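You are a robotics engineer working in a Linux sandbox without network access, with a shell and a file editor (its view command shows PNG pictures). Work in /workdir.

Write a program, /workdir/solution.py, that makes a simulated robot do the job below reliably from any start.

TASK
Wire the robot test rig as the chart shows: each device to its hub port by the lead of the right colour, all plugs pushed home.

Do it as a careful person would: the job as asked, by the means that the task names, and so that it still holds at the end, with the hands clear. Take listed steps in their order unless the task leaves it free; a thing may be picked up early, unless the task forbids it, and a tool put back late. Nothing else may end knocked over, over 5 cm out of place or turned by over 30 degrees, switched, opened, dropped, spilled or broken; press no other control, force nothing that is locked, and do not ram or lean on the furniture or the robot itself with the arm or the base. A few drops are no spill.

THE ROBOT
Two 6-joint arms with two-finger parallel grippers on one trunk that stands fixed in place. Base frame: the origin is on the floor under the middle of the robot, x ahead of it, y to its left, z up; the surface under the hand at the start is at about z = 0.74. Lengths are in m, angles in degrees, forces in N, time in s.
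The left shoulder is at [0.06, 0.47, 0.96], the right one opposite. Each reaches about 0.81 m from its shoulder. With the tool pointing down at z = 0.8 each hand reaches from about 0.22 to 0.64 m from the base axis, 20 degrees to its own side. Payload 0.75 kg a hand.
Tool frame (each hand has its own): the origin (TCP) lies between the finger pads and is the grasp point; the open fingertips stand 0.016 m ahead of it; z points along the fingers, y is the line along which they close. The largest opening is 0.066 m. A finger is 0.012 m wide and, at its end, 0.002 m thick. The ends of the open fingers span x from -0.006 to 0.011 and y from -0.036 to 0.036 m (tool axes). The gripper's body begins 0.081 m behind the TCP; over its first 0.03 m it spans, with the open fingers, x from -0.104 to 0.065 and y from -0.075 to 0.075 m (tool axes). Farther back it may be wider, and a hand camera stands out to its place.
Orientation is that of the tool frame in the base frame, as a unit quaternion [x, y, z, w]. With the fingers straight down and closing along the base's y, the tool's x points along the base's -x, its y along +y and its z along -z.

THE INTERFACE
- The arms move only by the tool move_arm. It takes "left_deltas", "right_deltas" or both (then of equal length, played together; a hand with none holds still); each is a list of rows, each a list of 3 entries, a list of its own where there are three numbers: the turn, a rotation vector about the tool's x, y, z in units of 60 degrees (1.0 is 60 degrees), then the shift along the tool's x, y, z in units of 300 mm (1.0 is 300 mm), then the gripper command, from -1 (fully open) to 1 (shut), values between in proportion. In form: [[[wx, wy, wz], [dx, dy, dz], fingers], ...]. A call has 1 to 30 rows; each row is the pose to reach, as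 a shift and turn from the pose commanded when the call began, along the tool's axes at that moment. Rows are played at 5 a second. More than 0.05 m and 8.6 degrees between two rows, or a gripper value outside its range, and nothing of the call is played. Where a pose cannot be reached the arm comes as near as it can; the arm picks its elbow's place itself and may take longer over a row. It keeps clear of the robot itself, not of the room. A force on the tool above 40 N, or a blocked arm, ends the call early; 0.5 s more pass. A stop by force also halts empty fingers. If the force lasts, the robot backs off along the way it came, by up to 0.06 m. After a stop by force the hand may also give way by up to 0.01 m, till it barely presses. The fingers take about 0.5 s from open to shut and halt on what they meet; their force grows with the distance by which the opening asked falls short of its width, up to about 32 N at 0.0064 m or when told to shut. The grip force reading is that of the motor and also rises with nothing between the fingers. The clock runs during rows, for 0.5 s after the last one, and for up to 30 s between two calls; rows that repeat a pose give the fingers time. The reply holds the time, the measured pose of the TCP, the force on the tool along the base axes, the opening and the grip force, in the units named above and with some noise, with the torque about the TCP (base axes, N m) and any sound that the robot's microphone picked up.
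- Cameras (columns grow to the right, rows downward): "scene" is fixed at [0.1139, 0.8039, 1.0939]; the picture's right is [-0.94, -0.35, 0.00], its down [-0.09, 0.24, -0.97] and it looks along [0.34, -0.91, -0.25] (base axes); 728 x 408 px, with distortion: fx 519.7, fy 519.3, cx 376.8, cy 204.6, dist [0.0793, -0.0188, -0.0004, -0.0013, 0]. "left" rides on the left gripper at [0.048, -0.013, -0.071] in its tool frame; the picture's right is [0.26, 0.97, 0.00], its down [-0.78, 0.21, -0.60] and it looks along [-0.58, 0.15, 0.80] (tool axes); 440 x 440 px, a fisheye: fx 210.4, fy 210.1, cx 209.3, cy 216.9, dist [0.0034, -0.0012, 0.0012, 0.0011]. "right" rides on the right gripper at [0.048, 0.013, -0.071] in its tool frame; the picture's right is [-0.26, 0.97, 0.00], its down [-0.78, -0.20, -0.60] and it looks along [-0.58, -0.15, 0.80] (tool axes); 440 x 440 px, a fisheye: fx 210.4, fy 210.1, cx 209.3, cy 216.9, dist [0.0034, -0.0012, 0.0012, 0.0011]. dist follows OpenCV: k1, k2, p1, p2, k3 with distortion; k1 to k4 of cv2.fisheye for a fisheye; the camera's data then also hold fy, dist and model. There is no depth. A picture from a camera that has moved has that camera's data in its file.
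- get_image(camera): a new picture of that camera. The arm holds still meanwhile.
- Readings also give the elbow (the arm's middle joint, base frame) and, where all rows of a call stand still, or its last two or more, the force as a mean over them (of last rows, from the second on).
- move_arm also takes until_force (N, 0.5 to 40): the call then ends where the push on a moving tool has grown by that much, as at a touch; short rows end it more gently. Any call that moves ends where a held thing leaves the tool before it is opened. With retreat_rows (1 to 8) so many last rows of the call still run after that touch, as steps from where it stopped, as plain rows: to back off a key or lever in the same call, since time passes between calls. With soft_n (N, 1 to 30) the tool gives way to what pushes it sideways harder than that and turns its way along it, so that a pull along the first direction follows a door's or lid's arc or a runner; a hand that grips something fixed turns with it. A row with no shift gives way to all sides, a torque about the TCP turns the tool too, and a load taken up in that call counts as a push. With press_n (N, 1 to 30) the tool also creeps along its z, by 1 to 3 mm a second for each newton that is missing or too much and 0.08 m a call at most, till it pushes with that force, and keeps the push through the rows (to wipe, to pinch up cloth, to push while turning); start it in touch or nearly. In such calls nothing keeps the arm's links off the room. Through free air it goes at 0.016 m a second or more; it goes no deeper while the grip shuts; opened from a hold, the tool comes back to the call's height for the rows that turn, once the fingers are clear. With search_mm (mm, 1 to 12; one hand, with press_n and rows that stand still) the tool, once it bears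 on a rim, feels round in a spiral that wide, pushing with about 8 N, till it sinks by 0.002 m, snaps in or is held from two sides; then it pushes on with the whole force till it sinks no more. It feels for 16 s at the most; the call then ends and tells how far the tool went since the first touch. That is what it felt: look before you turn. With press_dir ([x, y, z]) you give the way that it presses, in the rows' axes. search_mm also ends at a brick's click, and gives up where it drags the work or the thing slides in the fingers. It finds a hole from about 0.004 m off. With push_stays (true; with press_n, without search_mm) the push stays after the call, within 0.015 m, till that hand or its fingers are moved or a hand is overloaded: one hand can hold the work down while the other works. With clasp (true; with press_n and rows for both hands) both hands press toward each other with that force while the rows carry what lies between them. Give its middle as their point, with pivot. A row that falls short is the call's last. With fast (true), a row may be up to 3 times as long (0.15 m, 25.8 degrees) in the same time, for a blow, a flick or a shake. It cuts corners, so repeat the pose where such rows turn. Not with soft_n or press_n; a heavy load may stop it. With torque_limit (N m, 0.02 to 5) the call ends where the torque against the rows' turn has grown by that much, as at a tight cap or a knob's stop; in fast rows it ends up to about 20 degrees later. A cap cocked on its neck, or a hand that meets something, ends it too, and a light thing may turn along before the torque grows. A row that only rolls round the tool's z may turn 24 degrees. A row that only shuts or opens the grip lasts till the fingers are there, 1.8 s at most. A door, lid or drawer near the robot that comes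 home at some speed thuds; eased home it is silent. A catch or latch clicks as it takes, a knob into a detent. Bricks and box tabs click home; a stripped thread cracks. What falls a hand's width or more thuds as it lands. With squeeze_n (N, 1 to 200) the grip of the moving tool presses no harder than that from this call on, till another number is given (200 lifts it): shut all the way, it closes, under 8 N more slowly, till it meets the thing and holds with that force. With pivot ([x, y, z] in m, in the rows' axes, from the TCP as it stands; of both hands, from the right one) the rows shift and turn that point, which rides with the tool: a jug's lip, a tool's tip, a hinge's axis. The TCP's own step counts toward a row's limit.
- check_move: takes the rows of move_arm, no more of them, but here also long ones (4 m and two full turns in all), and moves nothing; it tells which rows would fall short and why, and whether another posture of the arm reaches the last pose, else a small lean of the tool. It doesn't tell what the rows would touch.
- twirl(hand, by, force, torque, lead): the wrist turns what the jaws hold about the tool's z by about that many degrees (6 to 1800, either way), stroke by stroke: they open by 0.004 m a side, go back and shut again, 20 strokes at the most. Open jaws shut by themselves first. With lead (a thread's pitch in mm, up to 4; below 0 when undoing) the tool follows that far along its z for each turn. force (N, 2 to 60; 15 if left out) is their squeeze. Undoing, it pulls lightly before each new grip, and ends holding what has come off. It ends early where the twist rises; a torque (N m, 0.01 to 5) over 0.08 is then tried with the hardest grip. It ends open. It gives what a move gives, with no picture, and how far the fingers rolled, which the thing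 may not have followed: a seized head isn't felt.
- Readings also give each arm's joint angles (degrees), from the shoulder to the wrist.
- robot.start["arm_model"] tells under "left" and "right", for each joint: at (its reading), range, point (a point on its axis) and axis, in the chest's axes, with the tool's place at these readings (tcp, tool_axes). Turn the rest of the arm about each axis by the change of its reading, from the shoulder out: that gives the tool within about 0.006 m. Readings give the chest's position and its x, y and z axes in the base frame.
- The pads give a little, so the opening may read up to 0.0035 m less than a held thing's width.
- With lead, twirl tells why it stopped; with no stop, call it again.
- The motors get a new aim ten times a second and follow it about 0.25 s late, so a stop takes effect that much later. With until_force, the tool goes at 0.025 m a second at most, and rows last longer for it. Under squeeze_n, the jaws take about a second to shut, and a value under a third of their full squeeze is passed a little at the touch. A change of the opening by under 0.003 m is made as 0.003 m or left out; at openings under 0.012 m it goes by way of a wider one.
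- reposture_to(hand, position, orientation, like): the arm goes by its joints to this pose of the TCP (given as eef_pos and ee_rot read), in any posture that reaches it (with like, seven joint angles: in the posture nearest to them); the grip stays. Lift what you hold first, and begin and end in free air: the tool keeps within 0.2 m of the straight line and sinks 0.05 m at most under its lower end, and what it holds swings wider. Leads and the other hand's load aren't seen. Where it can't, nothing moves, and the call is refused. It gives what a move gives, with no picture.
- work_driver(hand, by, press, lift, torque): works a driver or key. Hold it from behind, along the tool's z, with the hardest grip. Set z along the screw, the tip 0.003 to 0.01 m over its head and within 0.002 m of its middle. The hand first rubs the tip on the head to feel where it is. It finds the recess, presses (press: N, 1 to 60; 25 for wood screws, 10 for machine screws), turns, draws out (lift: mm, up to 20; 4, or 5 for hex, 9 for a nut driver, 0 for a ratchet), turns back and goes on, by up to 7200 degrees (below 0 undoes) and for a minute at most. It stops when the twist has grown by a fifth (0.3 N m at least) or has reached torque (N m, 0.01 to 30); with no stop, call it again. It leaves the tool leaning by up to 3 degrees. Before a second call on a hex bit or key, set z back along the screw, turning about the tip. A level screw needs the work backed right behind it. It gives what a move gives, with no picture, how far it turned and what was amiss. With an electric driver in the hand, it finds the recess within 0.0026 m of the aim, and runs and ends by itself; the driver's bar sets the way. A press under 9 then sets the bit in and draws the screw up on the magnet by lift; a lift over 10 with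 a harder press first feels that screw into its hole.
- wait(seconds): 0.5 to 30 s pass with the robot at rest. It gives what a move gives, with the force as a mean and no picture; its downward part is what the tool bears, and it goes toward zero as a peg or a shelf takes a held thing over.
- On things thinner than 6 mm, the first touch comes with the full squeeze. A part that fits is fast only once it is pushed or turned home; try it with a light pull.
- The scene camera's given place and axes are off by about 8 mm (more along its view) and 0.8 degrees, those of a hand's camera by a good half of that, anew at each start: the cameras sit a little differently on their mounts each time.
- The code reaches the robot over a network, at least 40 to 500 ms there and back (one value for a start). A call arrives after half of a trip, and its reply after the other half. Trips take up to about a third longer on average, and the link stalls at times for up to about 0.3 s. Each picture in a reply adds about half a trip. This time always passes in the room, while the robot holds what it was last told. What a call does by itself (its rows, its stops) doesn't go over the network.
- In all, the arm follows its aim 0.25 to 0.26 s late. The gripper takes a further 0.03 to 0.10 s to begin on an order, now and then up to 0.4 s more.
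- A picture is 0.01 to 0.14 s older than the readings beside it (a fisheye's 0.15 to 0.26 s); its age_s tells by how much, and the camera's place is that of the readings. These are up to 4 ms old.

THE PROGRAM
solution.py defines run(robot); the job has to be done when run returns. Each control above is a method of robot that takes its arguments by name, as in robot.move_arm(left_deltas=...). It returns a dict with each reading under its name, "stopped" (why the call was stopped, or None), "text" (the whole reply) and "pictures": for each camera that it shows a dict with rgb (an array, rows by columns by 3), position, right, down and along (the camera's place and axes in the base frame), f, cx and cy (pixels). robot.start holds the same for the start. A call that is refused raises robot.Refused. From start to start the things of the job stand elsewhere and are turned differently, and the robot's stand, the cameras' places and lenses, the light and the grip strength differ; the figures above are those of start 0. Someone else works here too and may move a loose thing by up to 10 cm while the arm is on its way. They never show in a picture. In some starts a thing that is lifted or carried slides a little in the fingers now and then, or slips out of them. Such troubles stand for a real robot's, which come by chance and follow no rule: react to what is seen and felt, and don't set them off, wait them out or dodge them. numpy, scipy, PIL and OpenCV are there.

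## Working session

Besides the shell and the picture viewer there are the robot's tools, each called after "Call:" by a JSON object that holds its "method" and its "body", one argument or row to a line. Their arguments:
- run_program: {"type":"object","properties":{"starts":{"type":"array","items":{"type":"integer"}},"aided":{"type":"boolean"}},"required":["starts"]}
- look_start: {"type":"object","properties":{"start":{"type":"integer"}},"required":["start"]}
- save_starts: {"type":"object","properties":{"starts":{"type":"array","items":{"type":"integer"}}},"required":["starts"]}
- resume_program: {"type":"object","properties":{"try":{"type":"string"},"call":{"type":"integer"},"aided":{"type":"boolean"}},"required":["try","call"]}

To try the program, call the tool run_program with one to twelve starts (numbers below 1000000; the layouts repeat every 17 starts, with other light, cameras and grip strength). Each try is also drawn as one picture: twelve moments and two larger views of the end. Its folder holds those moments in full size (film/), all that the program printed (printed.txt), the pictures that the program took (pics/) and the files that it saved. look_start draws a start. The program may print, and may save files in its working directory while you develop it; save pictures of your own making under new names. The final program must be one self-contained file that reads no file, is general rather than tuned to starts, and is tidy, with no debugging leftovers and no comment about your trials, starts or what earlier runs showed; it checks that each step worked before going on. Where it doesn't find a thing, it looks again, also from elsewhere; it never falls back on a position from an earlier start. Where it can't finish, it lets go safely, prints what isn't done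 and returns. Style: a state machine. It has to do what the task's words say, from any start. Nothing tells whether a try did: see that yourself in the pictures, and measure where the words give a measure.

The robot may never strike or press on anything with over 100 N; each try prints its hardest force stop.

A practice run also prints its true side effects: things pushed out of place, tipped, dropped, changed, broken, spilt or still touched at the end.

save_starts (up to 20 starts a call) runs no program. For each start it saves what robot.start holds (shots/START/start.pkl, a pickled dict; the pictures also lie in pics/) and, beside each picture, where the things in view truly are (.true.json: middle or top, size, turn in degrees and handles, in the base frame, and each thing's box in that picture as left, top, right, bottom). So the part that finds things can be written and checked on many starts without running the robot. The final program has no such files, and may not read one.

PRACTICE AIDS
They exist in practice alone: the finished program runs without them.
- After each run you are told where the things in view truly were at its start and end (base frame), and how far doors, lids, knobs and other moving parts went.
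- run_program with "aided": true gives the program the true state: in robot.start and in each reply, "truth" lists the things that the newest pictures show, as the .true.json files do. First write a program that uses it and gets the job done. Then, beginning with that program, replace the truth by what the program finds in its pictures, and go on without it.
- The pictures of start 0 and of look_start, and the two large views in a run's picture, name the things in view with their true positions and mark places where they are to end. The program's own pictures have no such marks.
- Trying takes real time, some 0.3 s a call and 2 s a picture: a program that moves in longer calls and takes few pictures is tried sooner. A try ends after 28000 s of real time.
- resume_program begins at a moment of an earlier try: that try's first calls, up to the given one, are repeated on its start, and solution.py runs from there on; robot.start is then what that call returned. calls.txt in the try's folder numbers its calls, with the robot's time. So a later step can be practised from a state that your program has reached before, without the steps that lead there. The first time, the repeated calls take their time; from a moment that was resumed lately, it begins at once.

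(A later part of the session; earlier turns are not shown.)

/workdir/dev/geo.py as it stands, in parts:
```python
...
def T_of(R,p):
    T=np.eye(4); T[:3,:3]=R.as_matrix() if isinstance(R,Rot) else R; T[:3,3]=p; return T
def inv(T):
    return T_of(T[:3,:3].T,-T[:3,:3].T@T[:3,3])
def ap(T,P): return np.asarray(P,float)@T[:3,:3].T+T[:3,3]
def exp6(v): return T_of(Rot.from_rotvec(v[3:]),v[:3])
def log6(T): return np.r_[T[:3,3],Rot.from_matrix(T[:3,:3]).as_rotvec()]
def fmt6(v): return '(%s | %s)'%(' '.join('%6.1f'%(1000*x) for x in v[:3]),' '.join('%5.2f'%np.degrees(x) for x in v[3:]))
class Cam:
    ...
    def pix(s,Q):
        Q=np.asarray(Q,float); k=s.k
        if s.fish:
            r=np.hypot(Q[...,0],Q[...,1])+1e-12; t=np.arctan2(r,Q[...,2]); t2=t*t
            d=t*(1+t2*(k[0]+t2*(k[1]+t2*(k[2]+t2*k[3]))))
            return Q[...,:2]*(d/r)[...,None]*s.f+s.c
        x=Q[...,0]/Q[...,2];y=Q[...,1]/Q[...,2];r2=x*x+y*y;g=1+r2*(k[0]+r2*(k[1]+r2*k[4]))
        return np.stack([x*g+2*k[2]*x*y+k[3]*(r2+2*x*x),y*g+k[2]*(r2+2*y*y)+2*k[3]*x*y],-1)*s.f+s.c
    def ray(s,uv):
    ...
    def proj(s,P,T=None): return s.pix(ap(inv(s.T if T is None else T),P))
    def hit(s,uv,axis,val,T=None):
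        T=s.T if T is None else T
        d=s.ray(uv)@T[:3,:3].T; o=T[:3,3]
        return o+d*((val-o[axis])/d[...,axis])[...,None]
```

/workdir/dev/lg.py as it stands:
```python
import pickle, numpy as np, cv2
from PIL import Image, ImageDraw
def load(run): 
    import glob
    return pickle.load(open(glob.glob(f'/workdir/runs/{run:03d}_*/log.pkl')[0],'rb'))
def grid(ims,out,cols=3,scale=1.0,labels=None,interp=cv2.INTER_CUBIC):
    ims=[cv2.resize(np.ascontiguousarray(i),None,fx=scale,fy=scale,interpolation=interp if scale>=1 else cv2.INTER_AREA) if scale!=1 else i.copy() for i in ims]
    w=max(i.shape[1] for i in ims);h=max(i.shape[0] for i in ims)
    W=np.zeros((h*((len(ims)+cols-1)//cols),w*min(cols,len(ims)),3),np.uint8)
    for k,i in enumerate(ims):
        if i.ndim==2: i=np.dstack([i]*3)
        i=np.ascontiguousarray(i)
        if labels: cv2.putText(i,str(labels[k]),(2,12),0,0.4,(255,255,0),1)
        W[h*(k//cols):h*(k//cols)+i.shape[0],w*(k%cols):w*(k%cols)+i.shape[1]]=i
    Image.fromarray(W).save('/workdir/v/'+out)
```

```bash
cd /workdir/dev; python3 -c "
from geo import *
from lg import *
import pickle,json
from scipy.optimize import least_squares
np.set_printoptions(precision=4,suppress=True)
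s=pickle.load(open('../shots/0/start.pkl','rb')); c=Cam(s['pictures']['scene'])
th=[t for t in json.load(open('../shots/0/pics/000_scene.true.json'))['things'] if 'plug' in t['name']]
def res(v):
    T=c.T@exp6(v)
    return np.r_[np.concatenate([c.proj(t['centre'],T)+0.5-[(t['box'][0]+t['box'][2])/2,(t['box'][1]+t['box'][3])/2] for t in th]),v[:3]/0.01*0.5,v[3:]/0.014*0.5]
r=least_squares(res,np.zeros(6)); print(fmt6(r.x),r.fun.round(1)); c.T=c.T@exp6(r.x)
h=lambda u,v,a,z: c.hit(np.array([u,v])/2-0.25,a,z)
print('board bottom',h(397,767,2,.74),h(277,745,2,.74),h(812,420,2,.74))
for n,u,v in [('Pflb',416,730),('Pfrb',478,680),('Pblb',328,712),('Mflb',497,666),('Mfrb',547,624),('Rflb',562,613),('Rfrb',603,580),('Hflb',615,570),('Hfrb',733,470),('Sflb',740,467),('Sfrb',762,450),('Vflb',790,426),('Vfrb',808,412)]: print(n,h(u,v,2,.748))
x=h(416,730,2,.748)[0]
for n,u,v in [('Pflt',416,650),('Psock',446,666),('Mflt',497,592),('Rflt',561,546),('Hflt',612,505)]: print(n,h(u,v,0,x))
L=load(5)['log']
grid([L[2]['pic']['rgb'][80:260,120:400],L[9]['pic']['rgb'][150:330,100:380]],'a.png',1,4)
"
```

```text
(   2.0    0.4    5.2 | -0.58 -0.41 -0.05) [ 0.1  0.5  0.1 -0.2 -0.2 -0.5  0.2  0.4  0.3 -0.2 -0.  -0.1 -0.5 -0.
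 -0.2 -0.2  0.3  0.3  0.   0.   0.1  0.   0.3 -0.4 -0.3 -0. ]
board bottom [0.4892 0.3815 0.74  ] [0.5693 0.3867 0.74  ] [ 0.4899 -0.3873  0.74  ]
Pflb [0.4946 0.3577 0.748 ]
Pfrb [0.4945 0.2978 0.748 ]
Pblb [0.5569 0.3592 0.748 ]
Mflb [0.4935 0.2785 0.748 ]
Mfrb [0.4948 0.2158 0.748 ]
Rflb [0.4938 0.1971 0.748 ]
Rfrb [0.4937 0.1363 0.748 ]
Hflb [0.494  0.1162 0.748 ]
Hfrb [ 0.4997 -0.15    0.748 ]
Sflb [ 0.4966 -0.1618  0.748 ]
Sfrb [ 0.4957 -0.2254  0.748 ]
Vflb [ 0.4978 -0.3262  0.748 ]
Vfrb [ 0.4973 -0.3935  0.748 ]
Pflt [0.4946 0.3522 0.7967]
Psock [0.4946 0.3273 0.7734]
Mflt [0.4946 0.272  0.7977]
Rflt [0.4946 0.1929 0.7987]
Hflt [0.4946 0.1162 0.8033]
```

View /workdir/v/a.png

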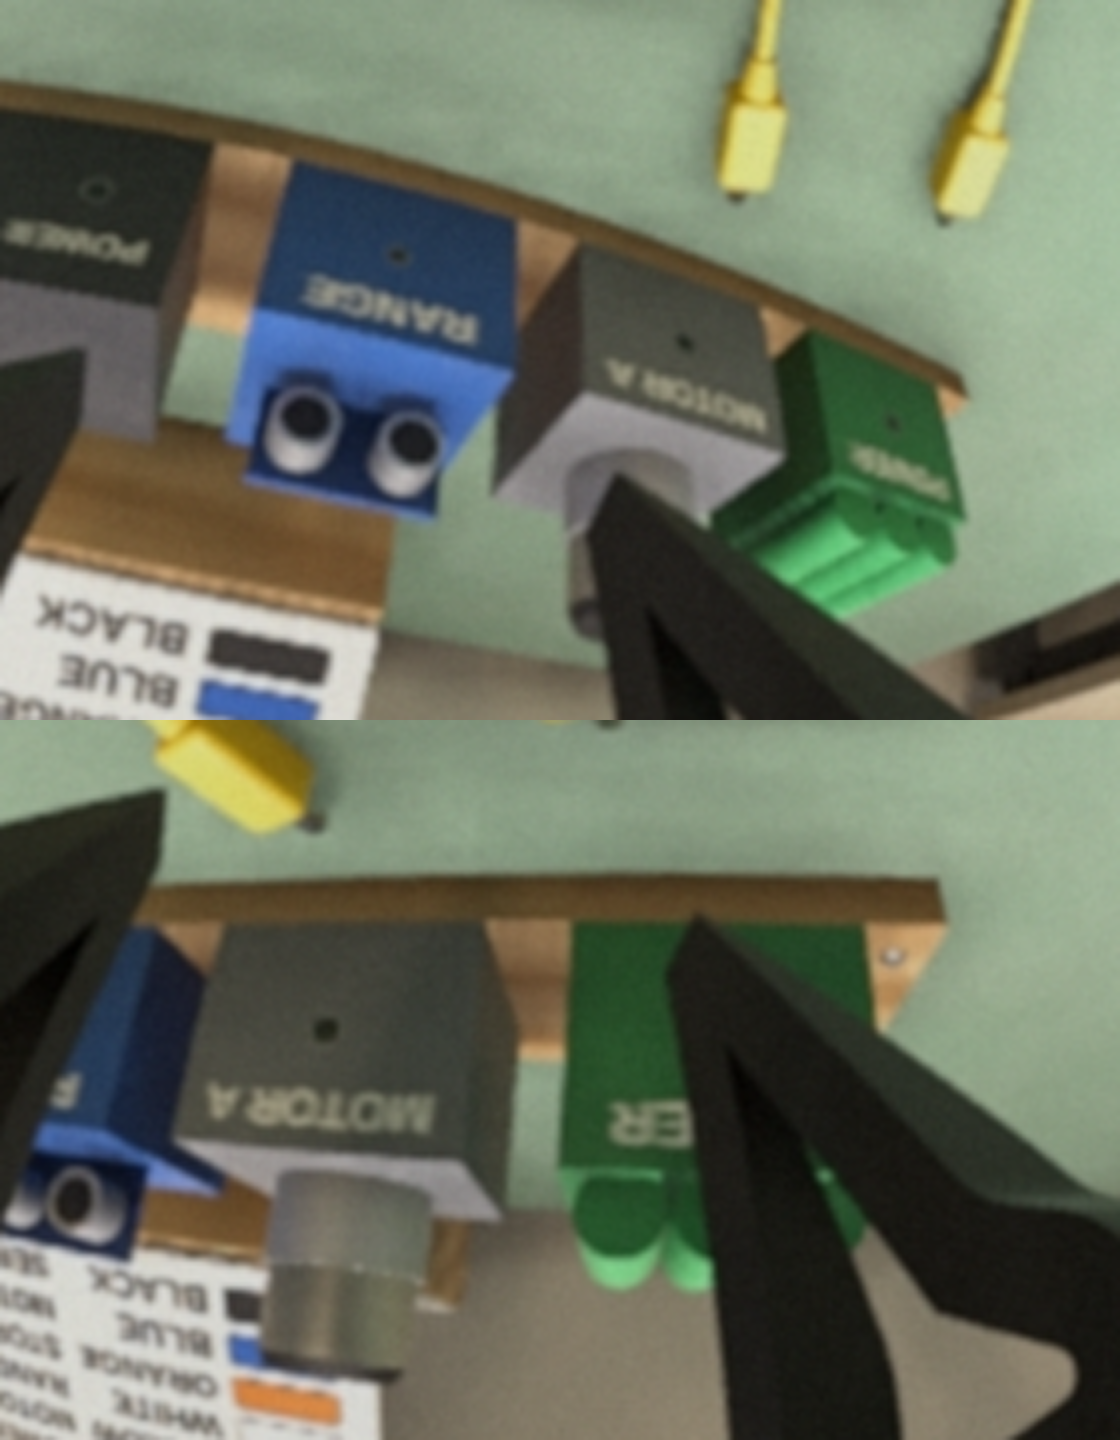

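```bash
cd /workdir/dev; cat > ba.py <<'EOF'
from geo import *
from lg import *
from scipy.ndimage import map_coordinates
from scipy.optimize import least_squares
np.set_printoptions(precision=4,suppress=True,linewidth=200)
NAMES=['board','power','motA','range','hub','stop','motB','servo']
def boxes0():
    B=[[0,-.39,0,.08,.39,.01]]
    for y in(.34,.26,.18): B.append([0,y-.03,.01,.06,y+.03,.06])
    B.append([0,-.13,.01,.06,.13,.065])
    for y in(-.18,-.26,-.34): B.append([0,y-.03,.01,.06,y+.03,.06])
    return np.array(B)
def occl(B):
    O=[]
    for i in(1,2,3,5,6,7):
        b=B[i]; h=0.045 if i in(2,6) else 0.028
        O.append([b[0]+.003,b[1]+.004,b[5],b[3]-.003,b[4]-.004,b[5]+h])
    return np.array(O)
def cast(B,o,d):
    with np.errstate(divide='ignore',invalid='ignore'):
        t0=(B[:,None,:3]-o)/d; t1=(B[:,None,3:]-o)/d
    lo=np.minimum(t0,t1); tn=lo.max(-1); tf=np.maximum(t0,t1).min(-1)
    tn=np.where((tn<tf)&(tn>0),tn,np.inf); k=tn.argmin(0); i=np.arange(len(d))
    return tn[k,i],k,lo[k,i].argmax(-1)
def samples(B,step=0.004):
    # (box, axis, sideA, sideB, u)
    S=[]
    for k,b in enumerate(B):
        for ax in range(3):
            o=[a for a in range(3) if a!=ax]; L=b[ax+3]-b[ax]; n=max(1,int((L-0.004)/step))
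            for sa in(0,1):
                for sb in(0,1):
                    for u in (0.002+(np.arange(n)+.5)/n*(L-0.004))/L: S.append((k,ax,sa,sb,u))
    return np.array(S)
def pts(B,S):
    k=S[:,0].astype(int); ax=S[:,1].astype(int); W=np.zeros((len(S),3)); i=np.arange(len(S))
    o=np.array([[1,2],[0,2],[0,1]])[ax]
    W[i,ax]=S[:,4]; W[i,o[:,0]]=S[:,2]; W[i,o[:,1]]=S[:,3]
    return B[k,:3]*(1-W)+B[k,3:]*W, np.eye(3)[ax]
def labels(cam,T,B,uv):
    d=cam.ray(uv)@T[:3,:3].T; A=np.vstack([B,occl(B)])
    t,k,f=cast(A,T[:3,3],d)
    lab=np.where(k<len(B),k*3+f,-1)
    with np.errstate(divide='ignore'): tt=-T[2,3]/d[:,2]
    P=T[:3,3]+d*tt[:,None]
    tab=(tt>0)&((P[:,0]<0.09)|((np.abs(P[:,1])>0.2)&(P[:,0]<0.25)))
    return np.where(np.isinf(t),np.where(tab,99,-1),lab),t
COL={0:(185,135,90),1:(70,170,90),2:(150,147,160),3:(75,130,230),4:(105,103,112),5:(245,215,70),6:(150,147,160),7:(130,80,190)}
def colour(lab):
    out=np.zeros((len(lab),3))
    for i,l in enumerate(lab):
        if l==99: out[i]=(150,178,148)
        elif l>=0: out[i]=np.array(COL[l//3])*[(.45,.5,.4),(.42,.42,.4),(1,1,1)][l%3]
    return out
def samp(img,uv):
    m=uv.reshape(-1,1,2).astype(np.float32); out=[]
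    return np.stack([map_coordinates(img[...,c],[uv[...,1],uv[...,0]],order=1,mode='nearest') for c in range(img.shape[2])],-1)
def feat(c):
    l=np.log(c+12.); m=l.mean(-1,keepdims=True); return (l-m)+0.4*m
def match(cam,T,B,S,mask,R):
    P,D=pts(B,S); Q=ap(inv(T),P); uv=cam.pix(Q); tg=cam.proj(P+D*1e-4,T)-uv; tg/=np.linalg.norm(tg,axis=1)[:,None]; n=tg[:,::-1]*[1,-1]
    H,W=mask.shape
    ok=(uv[:,0]>3)&(uv[:,0]<W-4)&(uv[:,1]>3)&(uv[:,1]<H-4)&(Q[:,2]>0)
    ix=np.where(ok)[0]; ix=ix[mask[uv[ix,1].round().astype(int),uv[ix,0].round().astype(int)]]
    la,ta=labels(cam,T,B,uv[ix]-0.05*n[ix]); lb,tb=labels(cam,T,B,uv[ix]+0.05*n[ix])
    la2,_=labels(cam,T,B,uv[ix]-3.5*n[ix]); lb2,_=labels(cam,T,B,uv[ix]+3.5*n[ix])
    dist=np.linalg.norm(Q[ix],axis=1)
    ok=(la!=lb)&(la>=0)&(lb>=0)&(la==la2)&(lb==lb2)&(np.minimum(np.abs(ta-dist),np.abs(tb-dist))<0.001)
    ca,cb=feat(colour(la)),feat(colour(lb)); ok&=np.linalg.norm(ca-cb,axis=1)>0.15
    ix=ix[ok];ca=ca[ok];cb=cb[ok]
    s=np.arange(-R-2.5,R+2.51,0.5)
    prof=sum(samp(cam.img,uv[ix,None]+s[None,:,None]*n[ix,None]+a*tg[ix,None]) for a in(-1.2,0,1.2))/3
    g=np.linalg.norm(prof[:,7:-3]-prof[:,3:-7],axis=-1)
    e=(cb-ca)/np.linalg.norm(cb-ca,axis=1)[:,None]; fd=feat(prof[:,10:])-feat(prof[:,:-10])
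    cos=(fd*e[:,None]).sum(-1)/(np.linalg.norm(fd,axis=-1)+0.03)
    pk=np.zeros_like(g,bool); pk[:,1:-1]=(g[:,1:-1]>=g[:,:-2])&(g[:,1:-1]>g[:,2:])&(g[:,1:-1]>8)
    mis=np.linalg.norm(feat(prof[:,10:])-cb[:,None],axis=-1)+np.linalg.norm(feat(prof[:,:-10])-ca[:,None],axis=-1)
    sc=np.where(pk&(cos>0.5),cos*np.exp(-mis/0.6)*np.minimum(g,30)*np.exp(-0.5*(s[5:-5]/R)**2),0)
    j=sc.argmax(1); i=np.arange(len(ix)); ok=sc[i,j]>0.7; i=i[ok]; j=j[ok]; ix=ix[ok]
    a,b,c=g[i,j-1],g[i,j],g[i,j+1]; off=s[5:-5][j]+0.25*(a-c)/(a-2*b+c)
    return ix,uv[ix]+off[:,None]*n[ix],n[ix],len(ok)
def fitpose(cam,T,B,S,mask,Rs=(12,8,5,3,2)):
    P,_=pts(B,S); T0=T
    for R in Rs:
        ix,m,n,tot=match(cam,T,B,S,mask,R)
        f=lambda v: np.r_[((cam.proj(P[ix],T@exp6(v))-m)*n).sum(1),log6(inv(T0)@T@exp6(v))/np.r_[[.01]*3,[.05]*3]*0.3]
        r=least_squares(f,np.zeros(6),loss='cauchy',f_scale=R/5,x_scale=[1e-3]*3+[5e-3]*3); T=T@exp6(r.x)
    return T,ix,m,n,tot,r.fun[:-6]
def coarse(cam,T,B,mask):
    uv=np.stack(np.meshgrid(np.arange(0,440,5.),np.arange(0,440,5.)),-1).reshape(-1,2)
    lab,_=labels(cam,T,B,uv); near=cv2.dilate(((lab>=0)&(lab<99)).reshape(88,88).astype(np.uint8),np.ones((7,7))).ravel()>0
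    ok=(lab>=0)&near; c=feat(colour(lab[ok])); rays=cam.ray(uv[ok]); F=feat(cv2.GaussianBlur(cam.img,(0,0),1.5)); best=(-1,)
    for w in np.stack(np.meshgrid(*[np.arange(-8,8.1,1.33)]*3),-1).reshape(-1,3):
        R=Rot.from_rotvec(np.radians(w)); q=np.clip(cam.pix(R.inv().apply(rays)).round().astype(int),0,439)
        mk=mask[q[:,1],q[:,0]]; sc=np.exp(-((F[q[:,1],q[:,0]]-c)**2).sum(1)/0.06); v=np.where(mk,sc,0.3).mean()
        if v>best[0]: best=(v,R)
    return T@T_of(best[1],[0,0,0])
def overlay(cam,T,B,S,ix,m,z=3):
    im=cv2.resize(cam.rgb,None,fx=z,fy=z,interpolation=cv2.INTER_CUBIC); P,_=pts(B,S)
    for u,v in zip(cam.proj(P[ix],T),m):
        cv2.circle(im,tuple(((u+.5)*z-.5).round().astype(int).tolist()),1,(255,0,255) if np.linalg.norm(u-v)>0.7 else (0,255,255),-1)
    return im
if __name__=='__main__':
    L=[l for l in load(5)['log'] if l['cam']!='scene' and l['tag'] not in('rev','side')]+[l for l in load(3) if 0]
    masks={}
    for s in('left','right'):
        mx=np.max([cv2.GaussianBlur(l['pic']['rgb'].max(-1),(0,0),1.5) for l in load(5)['log'] if l['cam']==s],0)
        masks[s]=cv2.erode((mx>105).astype(np.uint8),np.ones((9,9)))>0
    B=boxes0(); S=samples(B); RIG=T_of(np.eye(3),[0.492,-0.012,0.74]); out=[]; ims=[]
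    for l in L:
        cam=Cam(l['pic']); cam.img=cam.rgb.astype(np.float32); T=inv(RIG)@cam.T
        T=coarse(cam,T,B,masks[l['cam']])
        T,ix,m,n,tot,res=fitpose(cam,T,B,S,masks[l['cam']])
        print(l['cam'],l['tag'],len(ix),tot,'%.2f'%np.median(np.abs(res)),fmt6(log6(inv(cam.T)@RIG@T)))
        out.append((l,T)); ims.append(overlay(cam,T,B,S,ix,m,1))
    pickle.dump((out,masks),open('ba0.pkl','wb'))
    grid([ims[i] for i in(0,2,5,9,14,17,19,21,28)],'a.png',3)
EOF
time python3 ba.py
```

```text
left high 70 94 0.20 ( -10.3   -3.8    3.4 | -0.98  2.19  0.06)
left mid 302 311 0.17 (  -2.6  -30.8   -7.1 | -7.27 -0.44 -0.21)
left mid 468 476 0.31 (  -6.6  -11.0    1.5 | -2.34  0.77  0.30)
left mid 557 597 0.28 (  -8.9  -20.0  -11.4 | -5.54 -0.32 -0.92)
left near 439 486 0.08 (  -5.5  -51.3   -3.9 | -16.93 -2.54 -2.84)
left near 322 357 0.07 (  -4.8  -68.2    6.6 | -23.98 -3.36 -3.99)
left near 308 323 0.08 (  -3.3  -38.2    8.9 | -13.04 -0.92 -1.86)
left near 256 278 0.11 (  -7.3  -36.7    8.5 | -12.22 -0.24 -1.49)
left near 229 246 0.09 (  -2.7  -41.7    5.2 | -13.71 -1.99 -1.77)
left tilt 167 170 0.29 (   1.8  -29.8    8.8 | -8.24 -1.95  2.87)
left tilt 154 160 0.23 (   1.0  -31.3    9.5 | -8.77 -1.48  2.58)
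left tilt 336 357 0.13 (   6.5  -49.2   21.8 | -6.77  2.95 11.71)
left tilt 185 186 0.19 ( -32.5  -68.6   49.5 | -13.95  5.80  1.23)
left above 460 500 0.25 ( -11.7  -27.4    1.2 | -6.95  1.45  2.75)
left above 413 424 0.30 (  -5.8   -8.4    5.7 | -3.09  1.27  1.17)
left above 403 420 0.29 (  -5.9   -8.8    5.3 | -3.22  1.26  1.22)
right high 77 88 0.28 ( -15.2   -3.4    6.4 | -1.94  3.29 -0.19)
right mid 365 385 0.27 (  -7.7  -10.9   -5.3 | -3.21  3.00  0.15)
right mid 504 535 0.22 ( -16.1  -25.6  -16.7 | -6.52  5.19  1.32)
right mid 584 616 0.23 (  -7.6  -24.0  -15.7 | -6.05  4.38  1.16)
right near 389 420 0.06 ( -14.8  -53.1   -5.5 | -16.60  6.64  2.60)
right near 312 338 0.06 ( -17.9  -87.8   10.7 | -28.78  8.44  4.30)
right near 299 318 0.12 ( -12.9  -36.0    4.3 | -10.38  4.05  1.62)
right near 277 285 0.07 ( -14.1  -41.9    0.0 | -11.64  4.97  1.76)
right near 224 241 0.08 ( -14.7  -43.8   -2.0 | -11.47  4.91  1.63)
right tilt 174 183 0.24 ( -19.5  -30.7    0.0 | -11.46  4.70 -3.37)
right tilt 170 179 0.23 ( -19.9  -32.8    1.2 | -12.22  4.42 -3.04)
right tilt 339 350 0.12 ( -16.6  -57.2   -3.1 | -6.23 -3.78 -14.20)
right tilt 210 221 0.13 (  -5.7  -54.3   36.9 | -12.28 -5.20 -4.65)
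right above 464 482 0.21 (   0.5  -49.6  -18.5 | -3.91 -2.55 -5.36)
right above 455 470 0.23 (  -8.0  -28.8  -16.7 | -0.01 -1.15 -3.37)
right above 452 465 0.24 (  -8.7  -29.0  -16.9 | -0.03 -1.13 -3.35)
real	0m14.748s
user	0m14.627s
sys	0m0.307s
```

View /workdir/v/a.png

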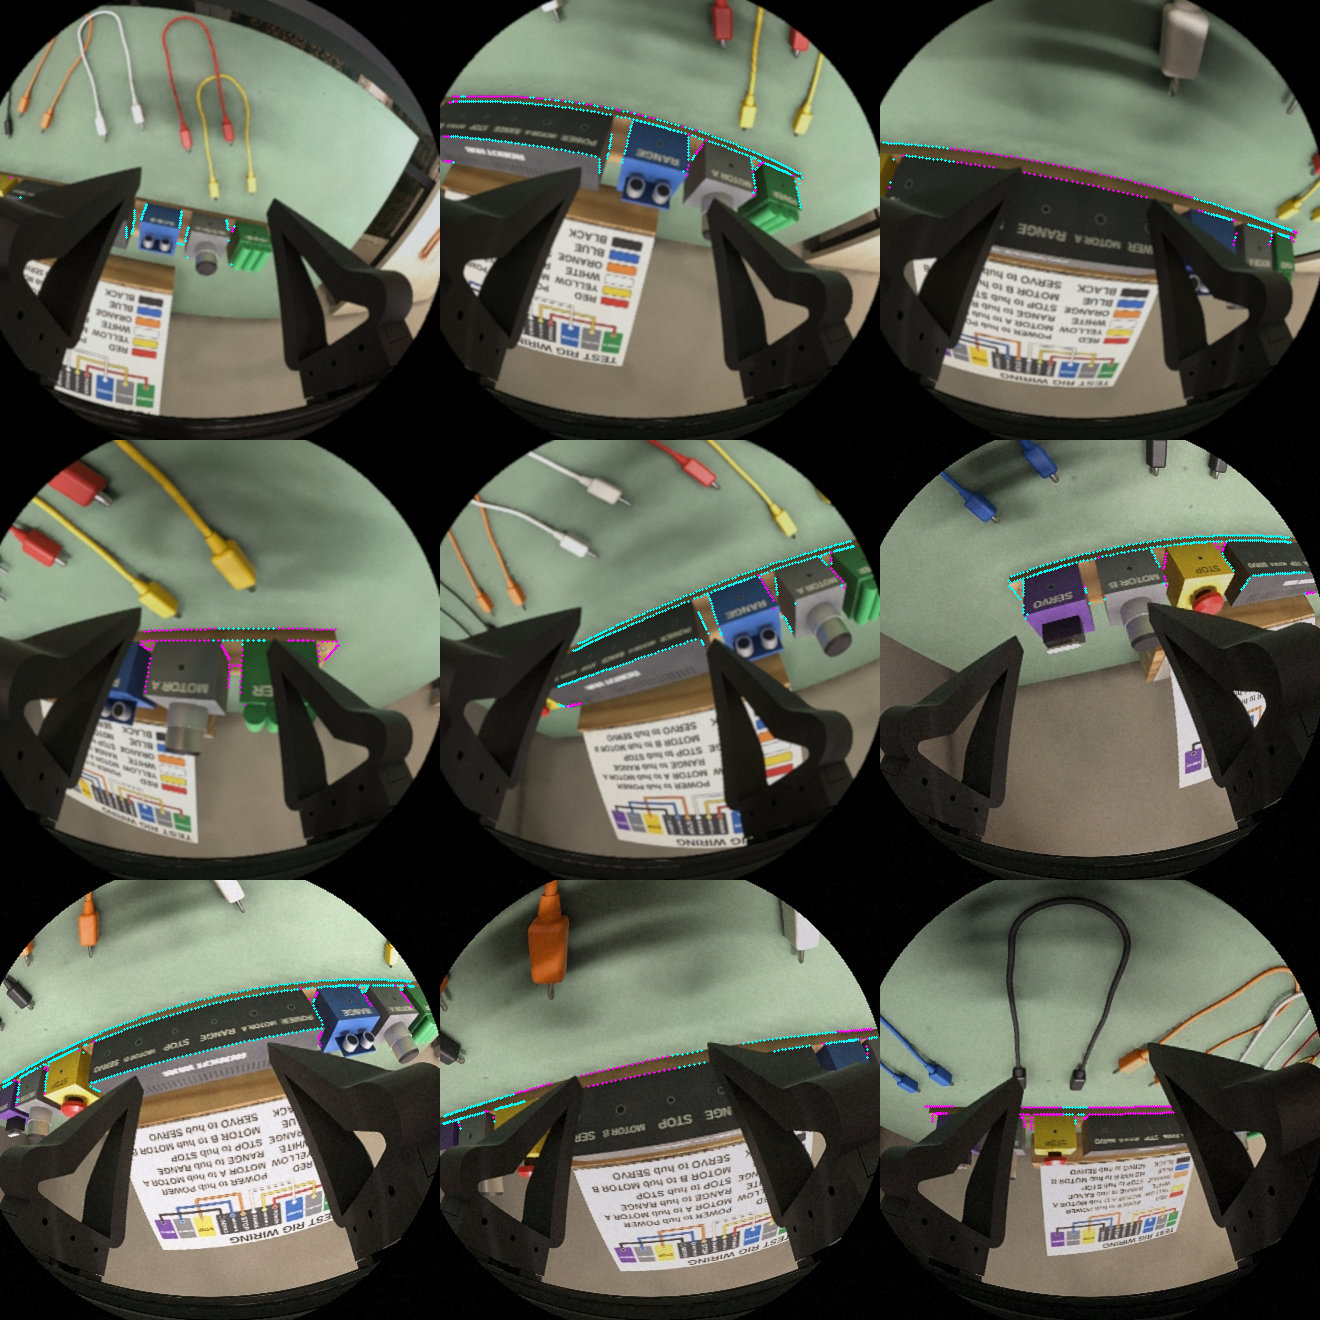

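```bash
cd /workdir/dev; cat > ba2.py <<'EOF'
from ba import *
import ba
from scipy.sparse import lil_matrix
def occl2(B):
    O=[]
    for i,(mx,my,h) in {1:(.003,.003,.018),2:(.014,.014,.045),3:(.012,.006,.026),5:(.014,.014,.025),6:(.014,.014,.045),7:(.016,.010,.028)}.items():
        b=B[i]; O.append([b[0]+mx,b[1]+my,b[5],b[3]-mx,b[4]-my,b[5]+h])
    return np.array(O)
ba.occl=occl2
def build(q):
    bt,bl,bd,w,d,h,hw,hd,hh,y1,y2,y3=q
    B=[[0,-bl,0,bd,bl,bt]]
    for y in(y3,y2,y1): B.append([0,y-w,bt,d,y+w,h])
    B.append([0,-hw,bt,hd,hw,hh])
    for y in(-y1,-y2,-y3): B.append([0,y-w,bt,d,y+w,h])
    return np.array(B)
def tracks(cams,Ts,masks):
    sift=cv2.SIFT_create(contrastThreshold=0.02,enable_precise_upscale=True); K=[]
    for c,m in zip(cams,masks):
        k,d=sift.detectAndCompute(cv2.cvtColor(c.rgb,cv2.COLOR_RGB2GRAY),m.astype(np.uint8)); 
        K.append((np.array([x.pt for x in k]),d,np.array([x.size for x in k])))
    par={}
    def find(a):
        while par.setdefault(a,a)!=a: a=par[a]
        return a
    bf=cv2.BFMatcher()
    for i in range(len(cams)):
        for j in range(i):
            m=[(a.queryIdx,a.trainIdx) for a,b in bf.knnMatch(K[i][1],K[j][1],k=2) if a.distance<0.7*b.distance and K[i][2][a.queryIdx]<7]
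            if len(m)<20: continue
            m=np.array(m); a=cams[i].ray(K[i][0][m[:,0]]); b=cams[j].ray(K[j][0][m[:,1]]); ok=(a[:,2]>0.3)&(b[:,2]>0.3); m=m[ok];a=a[ok];b=b[ok]
            E,inl=cv2.findEssentialMat(a[:,:2]/a[:,2:],b[:,:2]/b[:,2:],np.eye(3),cv2.RANSAC,0.999,0.7/210)
            if inl is None or inl.sum()<15: continue
            for p,q in m[inl.ravel()>0]: par[find((i,p))]=find((j,q))
    G={}
    for a in list(par): G.setdefault(find(a),[]).append(a)
    return [[(i,K[i][0][p]) for i,p in g] for g in G.values() if len(g)>=3 and len({i for i,_ in g})==len(g)]
def tri(tr,cams,Ts):
    A=np.zeros((3,3));b=np.zeros(3)
    for i,uv in tr:
        d=Ts[i][:3,:3]@cams[i].ray(uv); M=np.eye(3)-np.outer(d,d); A+=M;b+=M@Ts[i][:3,3]
    return np.linalg.solve(A+1e-9*np.eye(3),b),np.linalg.eigvalsh(A)[0]
if __name__=='__main__':
    out,masks=pickle.load(open('ba0.pkl','rb')); RIG=T_of(np.eye(3),[0.492,-0.012,0.74])
    out=[o for o in out]
    cams=[Cam(l['pic']) for l,_ in out]; M=[masks[l['cam']] for l,_ in out]
    for c in cams: c.img=c.rgb.astype(np.float32)
    Ts=[T for _,T in out]
    TR=tracks(cams,Ts,M); print(len(TR),'tracks')
    q=np.array([.008,.39,.08,.03,.06,.058,.13,.06,.064,.18,.26,.34])
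    # restart from read poses with the typical error
    for i,c in enumerate(cams):
        s=out[i][0]['cam']; B=build(q); S=samples(B)
        T=coarse(c,inv(RIG)@c.T,B,M[i]); Ts[i]=T
    for it,R in enumerate((10,7,5,4,3,2,2)):
        B=build(q); S=samples(B)
        E=[match(c,T,B,S,m,R) for c,T,m in zip(cams,Ts,M)]
        X=[];O=[]
        for tr in TR:
            x,e=tri(tr,cams,Ts)
            err=max(np.linalg.norm(cams[i].proj(x,Ts[i])-uv) for i,uv in tr)
            if e>0.02 and err<R*1.5 and -0.4<x[0]<0.4:
                O+=[(i,len(X),*uv) for i,uv in tr]; X.append(x)
        X=np.array(X);O=np.array(O);oi=O[:,0].astype(int);oj=O[:,1].astype(int); n=len(cams)
        def f(v):
            qq=v[:12]; B=build(qq); P,_=pts(B,S); XX=v[12+6*n:].reshape(-1,3); r=[]
            for i in range(n):
                T=Ts[i]@exp6(v[12+6*i:18+6*i]); ix,m,nn,_=E[i]; k=oi==i
                r+=[((cams[i].proj(P[ix],T)-m)*nn).sum(1),(cams[i].proj(XX[oj[k]],T)-O[k,2:]).ravel(),log6(inv(inv(RIG)@cams[i].T)@T)/np.r_[[.015]*3,[.08]*3]*0.3]
            return np.r_[np.concatenate(r),(qq[11]-0.34)*1e4]
        v0=np.r_[q,np.zeros(6*n),X.ravel()]; N=len(f(v0)); Sp=lil_matrix((N,len(v0)),dtype=int); a=0
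        for i in range(n):
            ne=len(E[i][0]); k=np.where(oi==i)[0]; Sp[a:a+ne,:12]=1; Sp[a:a+ne+2*len(k)+6,12+6*i:18+6*i]=1; a+=ne
            for j in oj[k]: Sp[a:a+2,12+6*n+3*j:15+6*n+3*j]=1; a+=2
            a+=6
        Sp[-1,11]=1
        from scipy.optimize._numdiff import approx_derivative,group_columns
        import scipy.sparse as sp, scipy.sparse.linalg as spl
        Sp=Sp.tocsr(); gr=group_columns(Sp); v=v0
        for k in range(5):
            r=f(v); J=approx_derivative(f,v,method='2-point',abs_step=1e-7,sparsity=(Sp,gr)); w=1/(1+(r/(R/4))**2)
            H=J.T@sp.diags(w)@J; v=v-spl.spsolve((H+sp.eye(len(v))*10).tocsc(),J.T@(w*r))
        q=v[:12]; Ts=[T@exp6(v[12+6*i:18+6*i]) for i,T in enumerate(Ts)]
        print(R,len(X),np.median(np.abs(f(v))),(q*1000).round(2),flush=True)
    for (l,_),c,T in zip(out,cams,Ts): print(l['cam'],l['tag'],fmt6(log6(inv(c.T)@RIG@T)))
    pickle.dump(([l for l,_ in out],Ts,q,v[12+6*n:].reshape(-1,3)),open('ba1.pkl','wb'))
    B=build(q)
    grid([overlay(cams[i],Ts[i],B,S,E[i][0],E[i][1],1) for i in(2,5,9,17,21,28)],'a.png',3)
EOF
time python3 ba2.py
```

```text
837 tracks
10 699 1.912616928740905 [ 12.21 390.26  81.94  31.33  62.72  64.53 125.79  58.88  70.74 177.85 258.92 340.  ]
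7 700 0.1328661838585084 [ 12.22 390.71  82.13  31.43  62.54  64.68 125.78  61.96  70.85 177.72 258.81 340.  ]
5 695 0.09986376782777295 [ 12.21 390.74  82.29  31.44  62.56  64.69 125.78  61.96  70.82 177.68 258.79 340.  ]
4 694 0.0980851715165727 [ 12.21 390.74  82.35  31.44  62.57  64.69 125.77  61.99  70.8  177.67 258.78 340.  ]
3 692 0.0944172791061817 [ 12.21 390.75  82.39  31.44  62.57  64.69 125.78  62.06  70.79 177.67 258.78 340.  ]
2 691 0.09160329396594559 [ 12.21 390.75  82.44  31.44  62.58  64.68 125.78  62.16  70.78 177.67 258.78 340.  ]
2 691 0.09116741157860986 [ 12.21 390.75  82.45  31.44  62.59  64.68 125.78  62.15  70.78 177.67 258.78 340.  ]
left high (  -7.0    0.9   -7.7 | -0.52  1.50  0.34)
left mid (  -7.9    0.7   -3.7 |  0.03  0.70  0.70)
left mid (  -9.7    0.7   -4.3 | -0.36  0.69  0.34)
left mid ( -12.4    1.0   -5.4 | -0.54  0.86 -0.02)
left near ( -13.4   -0.2   -5.3 | -0.58  0.77 -0.08)
left near ( -12.7   -0.4   -5.3 | -0.47  0.53  0.06)
left near ( -11.1   -0.6   -4.4 | -0.41  0.38  0.15)
left near ( -10.2   -0.8   -3.8 | -0.36  0.30  0.24)
left near (  -9.2   -1.2   -3.0 | -0.41  0.29  0.35)
left tilt (  -7.8   -1.1   -1.3 |  0.54  0.16  0.80)
left tilt (  -8.1   -0.8   -1.5 |  0.61  0.43  0.45)
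left tilt (  -4.0    2.6    2.9 |  0.39 -0.33 -0.63)
left tilt ( -11.2    0.9   -4.0 |  0.51 -0.51 -0.71)
left above (  -7.3    6.8    0.6 | -0.82  0.25 -0.09)
left above (  -6.6    6.3    1.4 | -0.75  0.42  0.03)
left above (  -6.8    6.4    1.3 | -0.75  0.44  0.08)
right high (  -8.5    0.5   -5.4 | -1.55  2.52  0.23)
right mid (  -8.4    2.2   -8.4 | -0.83  3.25  0.24)
right mid (  -6.3    0.7   -9.6 | -0.13  3.29  0.33)
right mid (  -4.1    0.0   -9.5 | -0.40  3.23  0.45)
right near (  -3.4   -0.7  -10.0 | -0.07  3.22  0.45)
right near (  -5.0   -1.4  -10.8 |  0.45  3.29  0.35)
right near (  -6.6   -1.1  -11.4 |  0.89  3.28  0.27)
right near (  -7.7   -0.9  -12.4 |  1.32  3.21  0.17)
right near (  -9.2   -0.9  -13.4 |  1.84  3.07  0.03)
right tilt (  -9.3    0.4  -10.5 | -2.26  2.52 -1.02)
right tilt (  -8.8    0.5  -10.2 | -2.30  2.00 -0.56)
right tilt (  -3.3   -7.1  -21.5 |  0.63 -0.98 -2.68)
right tilt ( -16.1   -1.1  -13.1 | -1.28 -0.91 -2.87)
right above (  -8.4  -10.9  -21.6 |  2.78 -0.39 -2.22)
right above (  -6.9  -10.7  -21.6 |  3.00 -0.24 -2.03)
right above (  -7.9  -10.9  -21.3 |  3.04 -0.18 -2.01)
real	0m34.276s
user	0m35.894s
sys	0m0.600s
```

```bash
cd /workdir/dev; cat > kin.py <<'EOF'
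from geo import *
class Kin:
    def __init__(s,start,side):
        m=start['arm_model'][side]; k=[0,1,3,4,5,6]; s.k=k
        s.at=np.radians(m['at'])[k]; s.pt=np.array(m['point'])[k]+start['chest position']; s.ax=np.array(m['axis'])[k]; s.ax/=np.linalg.norm(s.ax,axis=1)[:,None]
        s.rng=np.radians(m['range'])[k]
        s.T0=T_of(Rot.from_matrix(np.array(m['tool_axes']).T),np.array(m['tcp'])+start['chest position'])
    def fk(s,q):
        T=np.eye(4); P=[];A=[]
        for p,a,d in zip(s.pt,s.ax,q-s.at):
            P.append(ap(T,p));A.append(T[:3,:3]@a); R=cv2.Rodrigues(a*d)[0]; T=T@T_of(R,p-R@p)
        return T@s.T0,np.array(P),np.array(A)
    def q(s,read,side): return np.radians(read[side+'_joint angles'])[s.k]
    def ik(s,T,q):
        for _ in range(30):
            F,P,A=s.fk(q); e=np.r_[T[:3,3]-F[:3,3],Rot.from_matrix(T[:3,:3]@F[:3,:3].T).as_rotvec()]
            J=np.vstack([np.cross(A,F[:3,3]-P).T,A.T]); d=np.linalg.solve(J.T@J+1e-5*np.eye(6),J.T@e); q=q+d/max(1,np.abs(d).max()/0.3)
            if np.abs(e).max()<1e-5: break
        return q,np.abs(e).max()
def tool(read,side): return T_of(Rot.from_quat(read[side+'_ee_rot']),read[side+'_eef_pos'])
EOF
cat > err1.py <<'EOF'
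from kin import *
from lg import *
from scipy.optimize import least_squares
np.set_printoptions(precision=2,suppress=True,linewidth=200)
Ls,Ts,q,X=pickle.load(open('ba1.pkl','rb')); st=load(5)['start']
def rig(v): return T_of(Rot.from_rotvec([v[5],v[6],v[3]]),v[:3])
def sc(T,s): T=T.copy(); T[:3,3]*=s; return T
def res(v):
    r=[]
    for l,T in zip(Ls,Ts):
        c=Cam(l['pic']); Tw=rig(v)@sc(T,v[4])
        for t in l['truth']['things'] if isinstance(l['truth'],dict) else l['truth']:
            if 'plug' in t['name'] and min(t['box'])>2 and max(t['box'])<437:
                a=np.radians(t['yaw']+90); R=Rot.from_rotvec([0,0,a]); C=R.apply(np.array([[i,j,k] for i in(-1,1) for j in(-1,1) for k in(-1,1)])*[t['size'][2]/2,.007,.007])+t['centre']
                u=c.proj(C,Tw)+0.5; d=np.r_[u.min(0),u.max(0)]-t['box']
                if np.abs(d).max()<25: r+=list(np.clip(d,-4,4)) if 0 else list(d)
                else: r+=[25]*4
    return np.array(r)
r=least_squares(res,[0.492,-0.012,0.74,0,0.99,0,0],loss='cauchy',f_scale=0.7,x_scale=0.001); v=r.x
print(v*1000,np.median(np.abs(r.fun)),len(r.fun)); print(q*1000*v[4])
RIG=rig(v)
for side in('left','right'):
    K=Kin(st,side); D=[]
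    for l,T in zip(Ls,Ts):
        if l['cam']!=side: continue
        qq=K.q(l['read'],side); F,P,A=K.fk(qq); Tt=tool(l['read'],side)
        D.append((qq,P,A,Cam(l['pic']).T,RIG@sc(T,v[4]),Tt,l))
        print(side,l['tag'],np.degrees(qq).round(0),fmt6(log6(inv(Tt)@F)),fmt6(log6(inv(Tt)@D[-1][4]@inv(D[-1][3])@Tt)))
    def f(x,show=0):
        r=[]
        for qq,P,A,Tc,Tw,Tt,l in D:
            hand=Tt[:3,3]-0.11*Tt[:3,2]
            tau=np.cross(hand-P,[0,0,-1.]); tau=(tau*A).sum(1)
            dq=x[:6]+x[12:18]*tau; E=np.eye(4)
            for p,a,d in zip(P,A,dq): R=cv2.Rodrigues(a*d)[0]; E=E@T_of(R,p-R@p)
            e=log6(inv(E@Tc@exp6(x[6:12]))@Tw); r.append(e/np.r_[[.001]*3,[.003]*3])
            if show: print(fmt6(e))
        return np.r_[np.concatenate(r),x[:6]/0.05,x[6:9]/0.004,x[9:12]/0.008,x[12:]/0.1]
    x=least_squares(f,np.zeros(18),x_scale=0.01).x; f(x,1); print('off',np.degrees(x[:6]),'mount',fmt6(x[6:12]),'sag deg/m',np.degrees(x[12:]))
EOF
python3 err1.py
```

```text
Traceback (most recent call last):
  File "/workdir/dev/err1.py", line 19, in <module>
    r=least_squares(res,[0.492,-0.012,0.74,0,0.99,0,0],loss='cauchy',f_scale=0.7,x_scale=0.001); v=r.x
  File "/workdir/dev/err1.py", line 13, in res
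    if 'plug' in t['name'] and min(t['box'])>2 and max(t['box'])<437:
                                   ~^^^^^^^
KeyError: 'box'
```

```bash
cd /workdir/dev; python3 -c "
from lg import *
L=load(5)['log']; print(str(L[2]['truth'])[:900])
"; ls ../runs/005_start0/pics | head -8
```

```text
[{'name': 'red lead', 'centre': [0.261, 0.168, 0.744], 'corners': [[0.347, 0.177, 0.747], [0.323, 0.232, 0.748], [0.195, 0.155, 0.743], [0.212, 0.122, 0.742]], 'top_z': 0.748}, {'name': 'red plug', 'centre': [0.342, 0.242, 0.747], 'size': [0.014, 0.014, 0.048], 'yaw': -62.0, 'tilt': 89, 'foot_top_z': [0.74, 0.755]}, {'name': 'red plug', 'centre': [0.367, 0.186, 0.747], 'size': [0.014, 0.014, 0.048], 'yaw': -65.0, 'tilt': 90, 'foot_top_z': [0.74, 0.754]}, {'name': 'yellow lead', 'centre': [0.331, 0.235, 0.743], 'corners': [[0.419, 0.24, 0.747], [0.394, 0.296, 0.747], [0.266, 0.224, 0.742], [0.286, 0.189, 0.742]], 'top_z': 0.747}, {'name': 'yellow plug', 'centre': [0.414, 0.305, 0.747], 'size': [0.014, 0.014, 0.048], 'yaw': -66.0, 'tilt': 90, 'foot_top_z': [0.74, 0.754]}, {'name': 'yellow plug', 'centre': [0.439, 0.249, 0.747], 'size': [0.014, 0.014, 0.048], 'yaw': -67.0, 'tilt': 90, 'foot
000_left.json
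000_left.png
000_right.json
000_right.png
000_scene.json
000_scene.png
003_left.json
003_left.png
```

```bash
cd /workdir/dev; cat > plugview.py <<'EOF'
from kin import *
from lg import *
Ls,Ts,q,X=pickle.load(open('ba1.pkl','rb'))
RIG=T_of(np.eye(3),[0.492,-0.012,0.74])
def sc(T,s): T=T.copy(); T[:3,3]*=s; return T
ims=[];lab=[]
for l,T in zip(Ls,Ts):
    c=Cam(l['pic']); Tw=RIG@sc(T,0.985)
    for t in l['truth']:
        if 'plug' not in t['name']: continue
        P=T_of(Rot.from_rotvec([0,0,np.radians(t['yaw']+90)]),t['centre']); o=ap(inv(P),Tw[:3,3]); u=c.proj(t['centre'],Tw)
        if np.linalg.norm(o)<0.13 and np.linalg.norm(u-220)<185 and u[1]<175:
            g=np.stack(np.meshgrid(np.arange(-45,45,.2),np.arange(20,-20,-.2),[0]),-1)[:,:,0]/1000
            uv=c.proj(ap(P,g),Tw).astype(np.float32); im=cv2.remap(c.rgb,uv,None,cv2.INTER_CUBIC)
            for k in range(-40,41,10): cv2.line(im,((k+45)*5,192),((k+45)*5,199 if k else 170),(255,0,255))
            cv2.line(im,(440,100),(449,100),(255,0,255))
            ims.append(im); lab.append(str((o*1000).round())+str(t['centre']))
print(len(ims)); grid(ims[:12],'a.png',3,1,lab)
EOF
python3 plugview.py
```

```text
8
```

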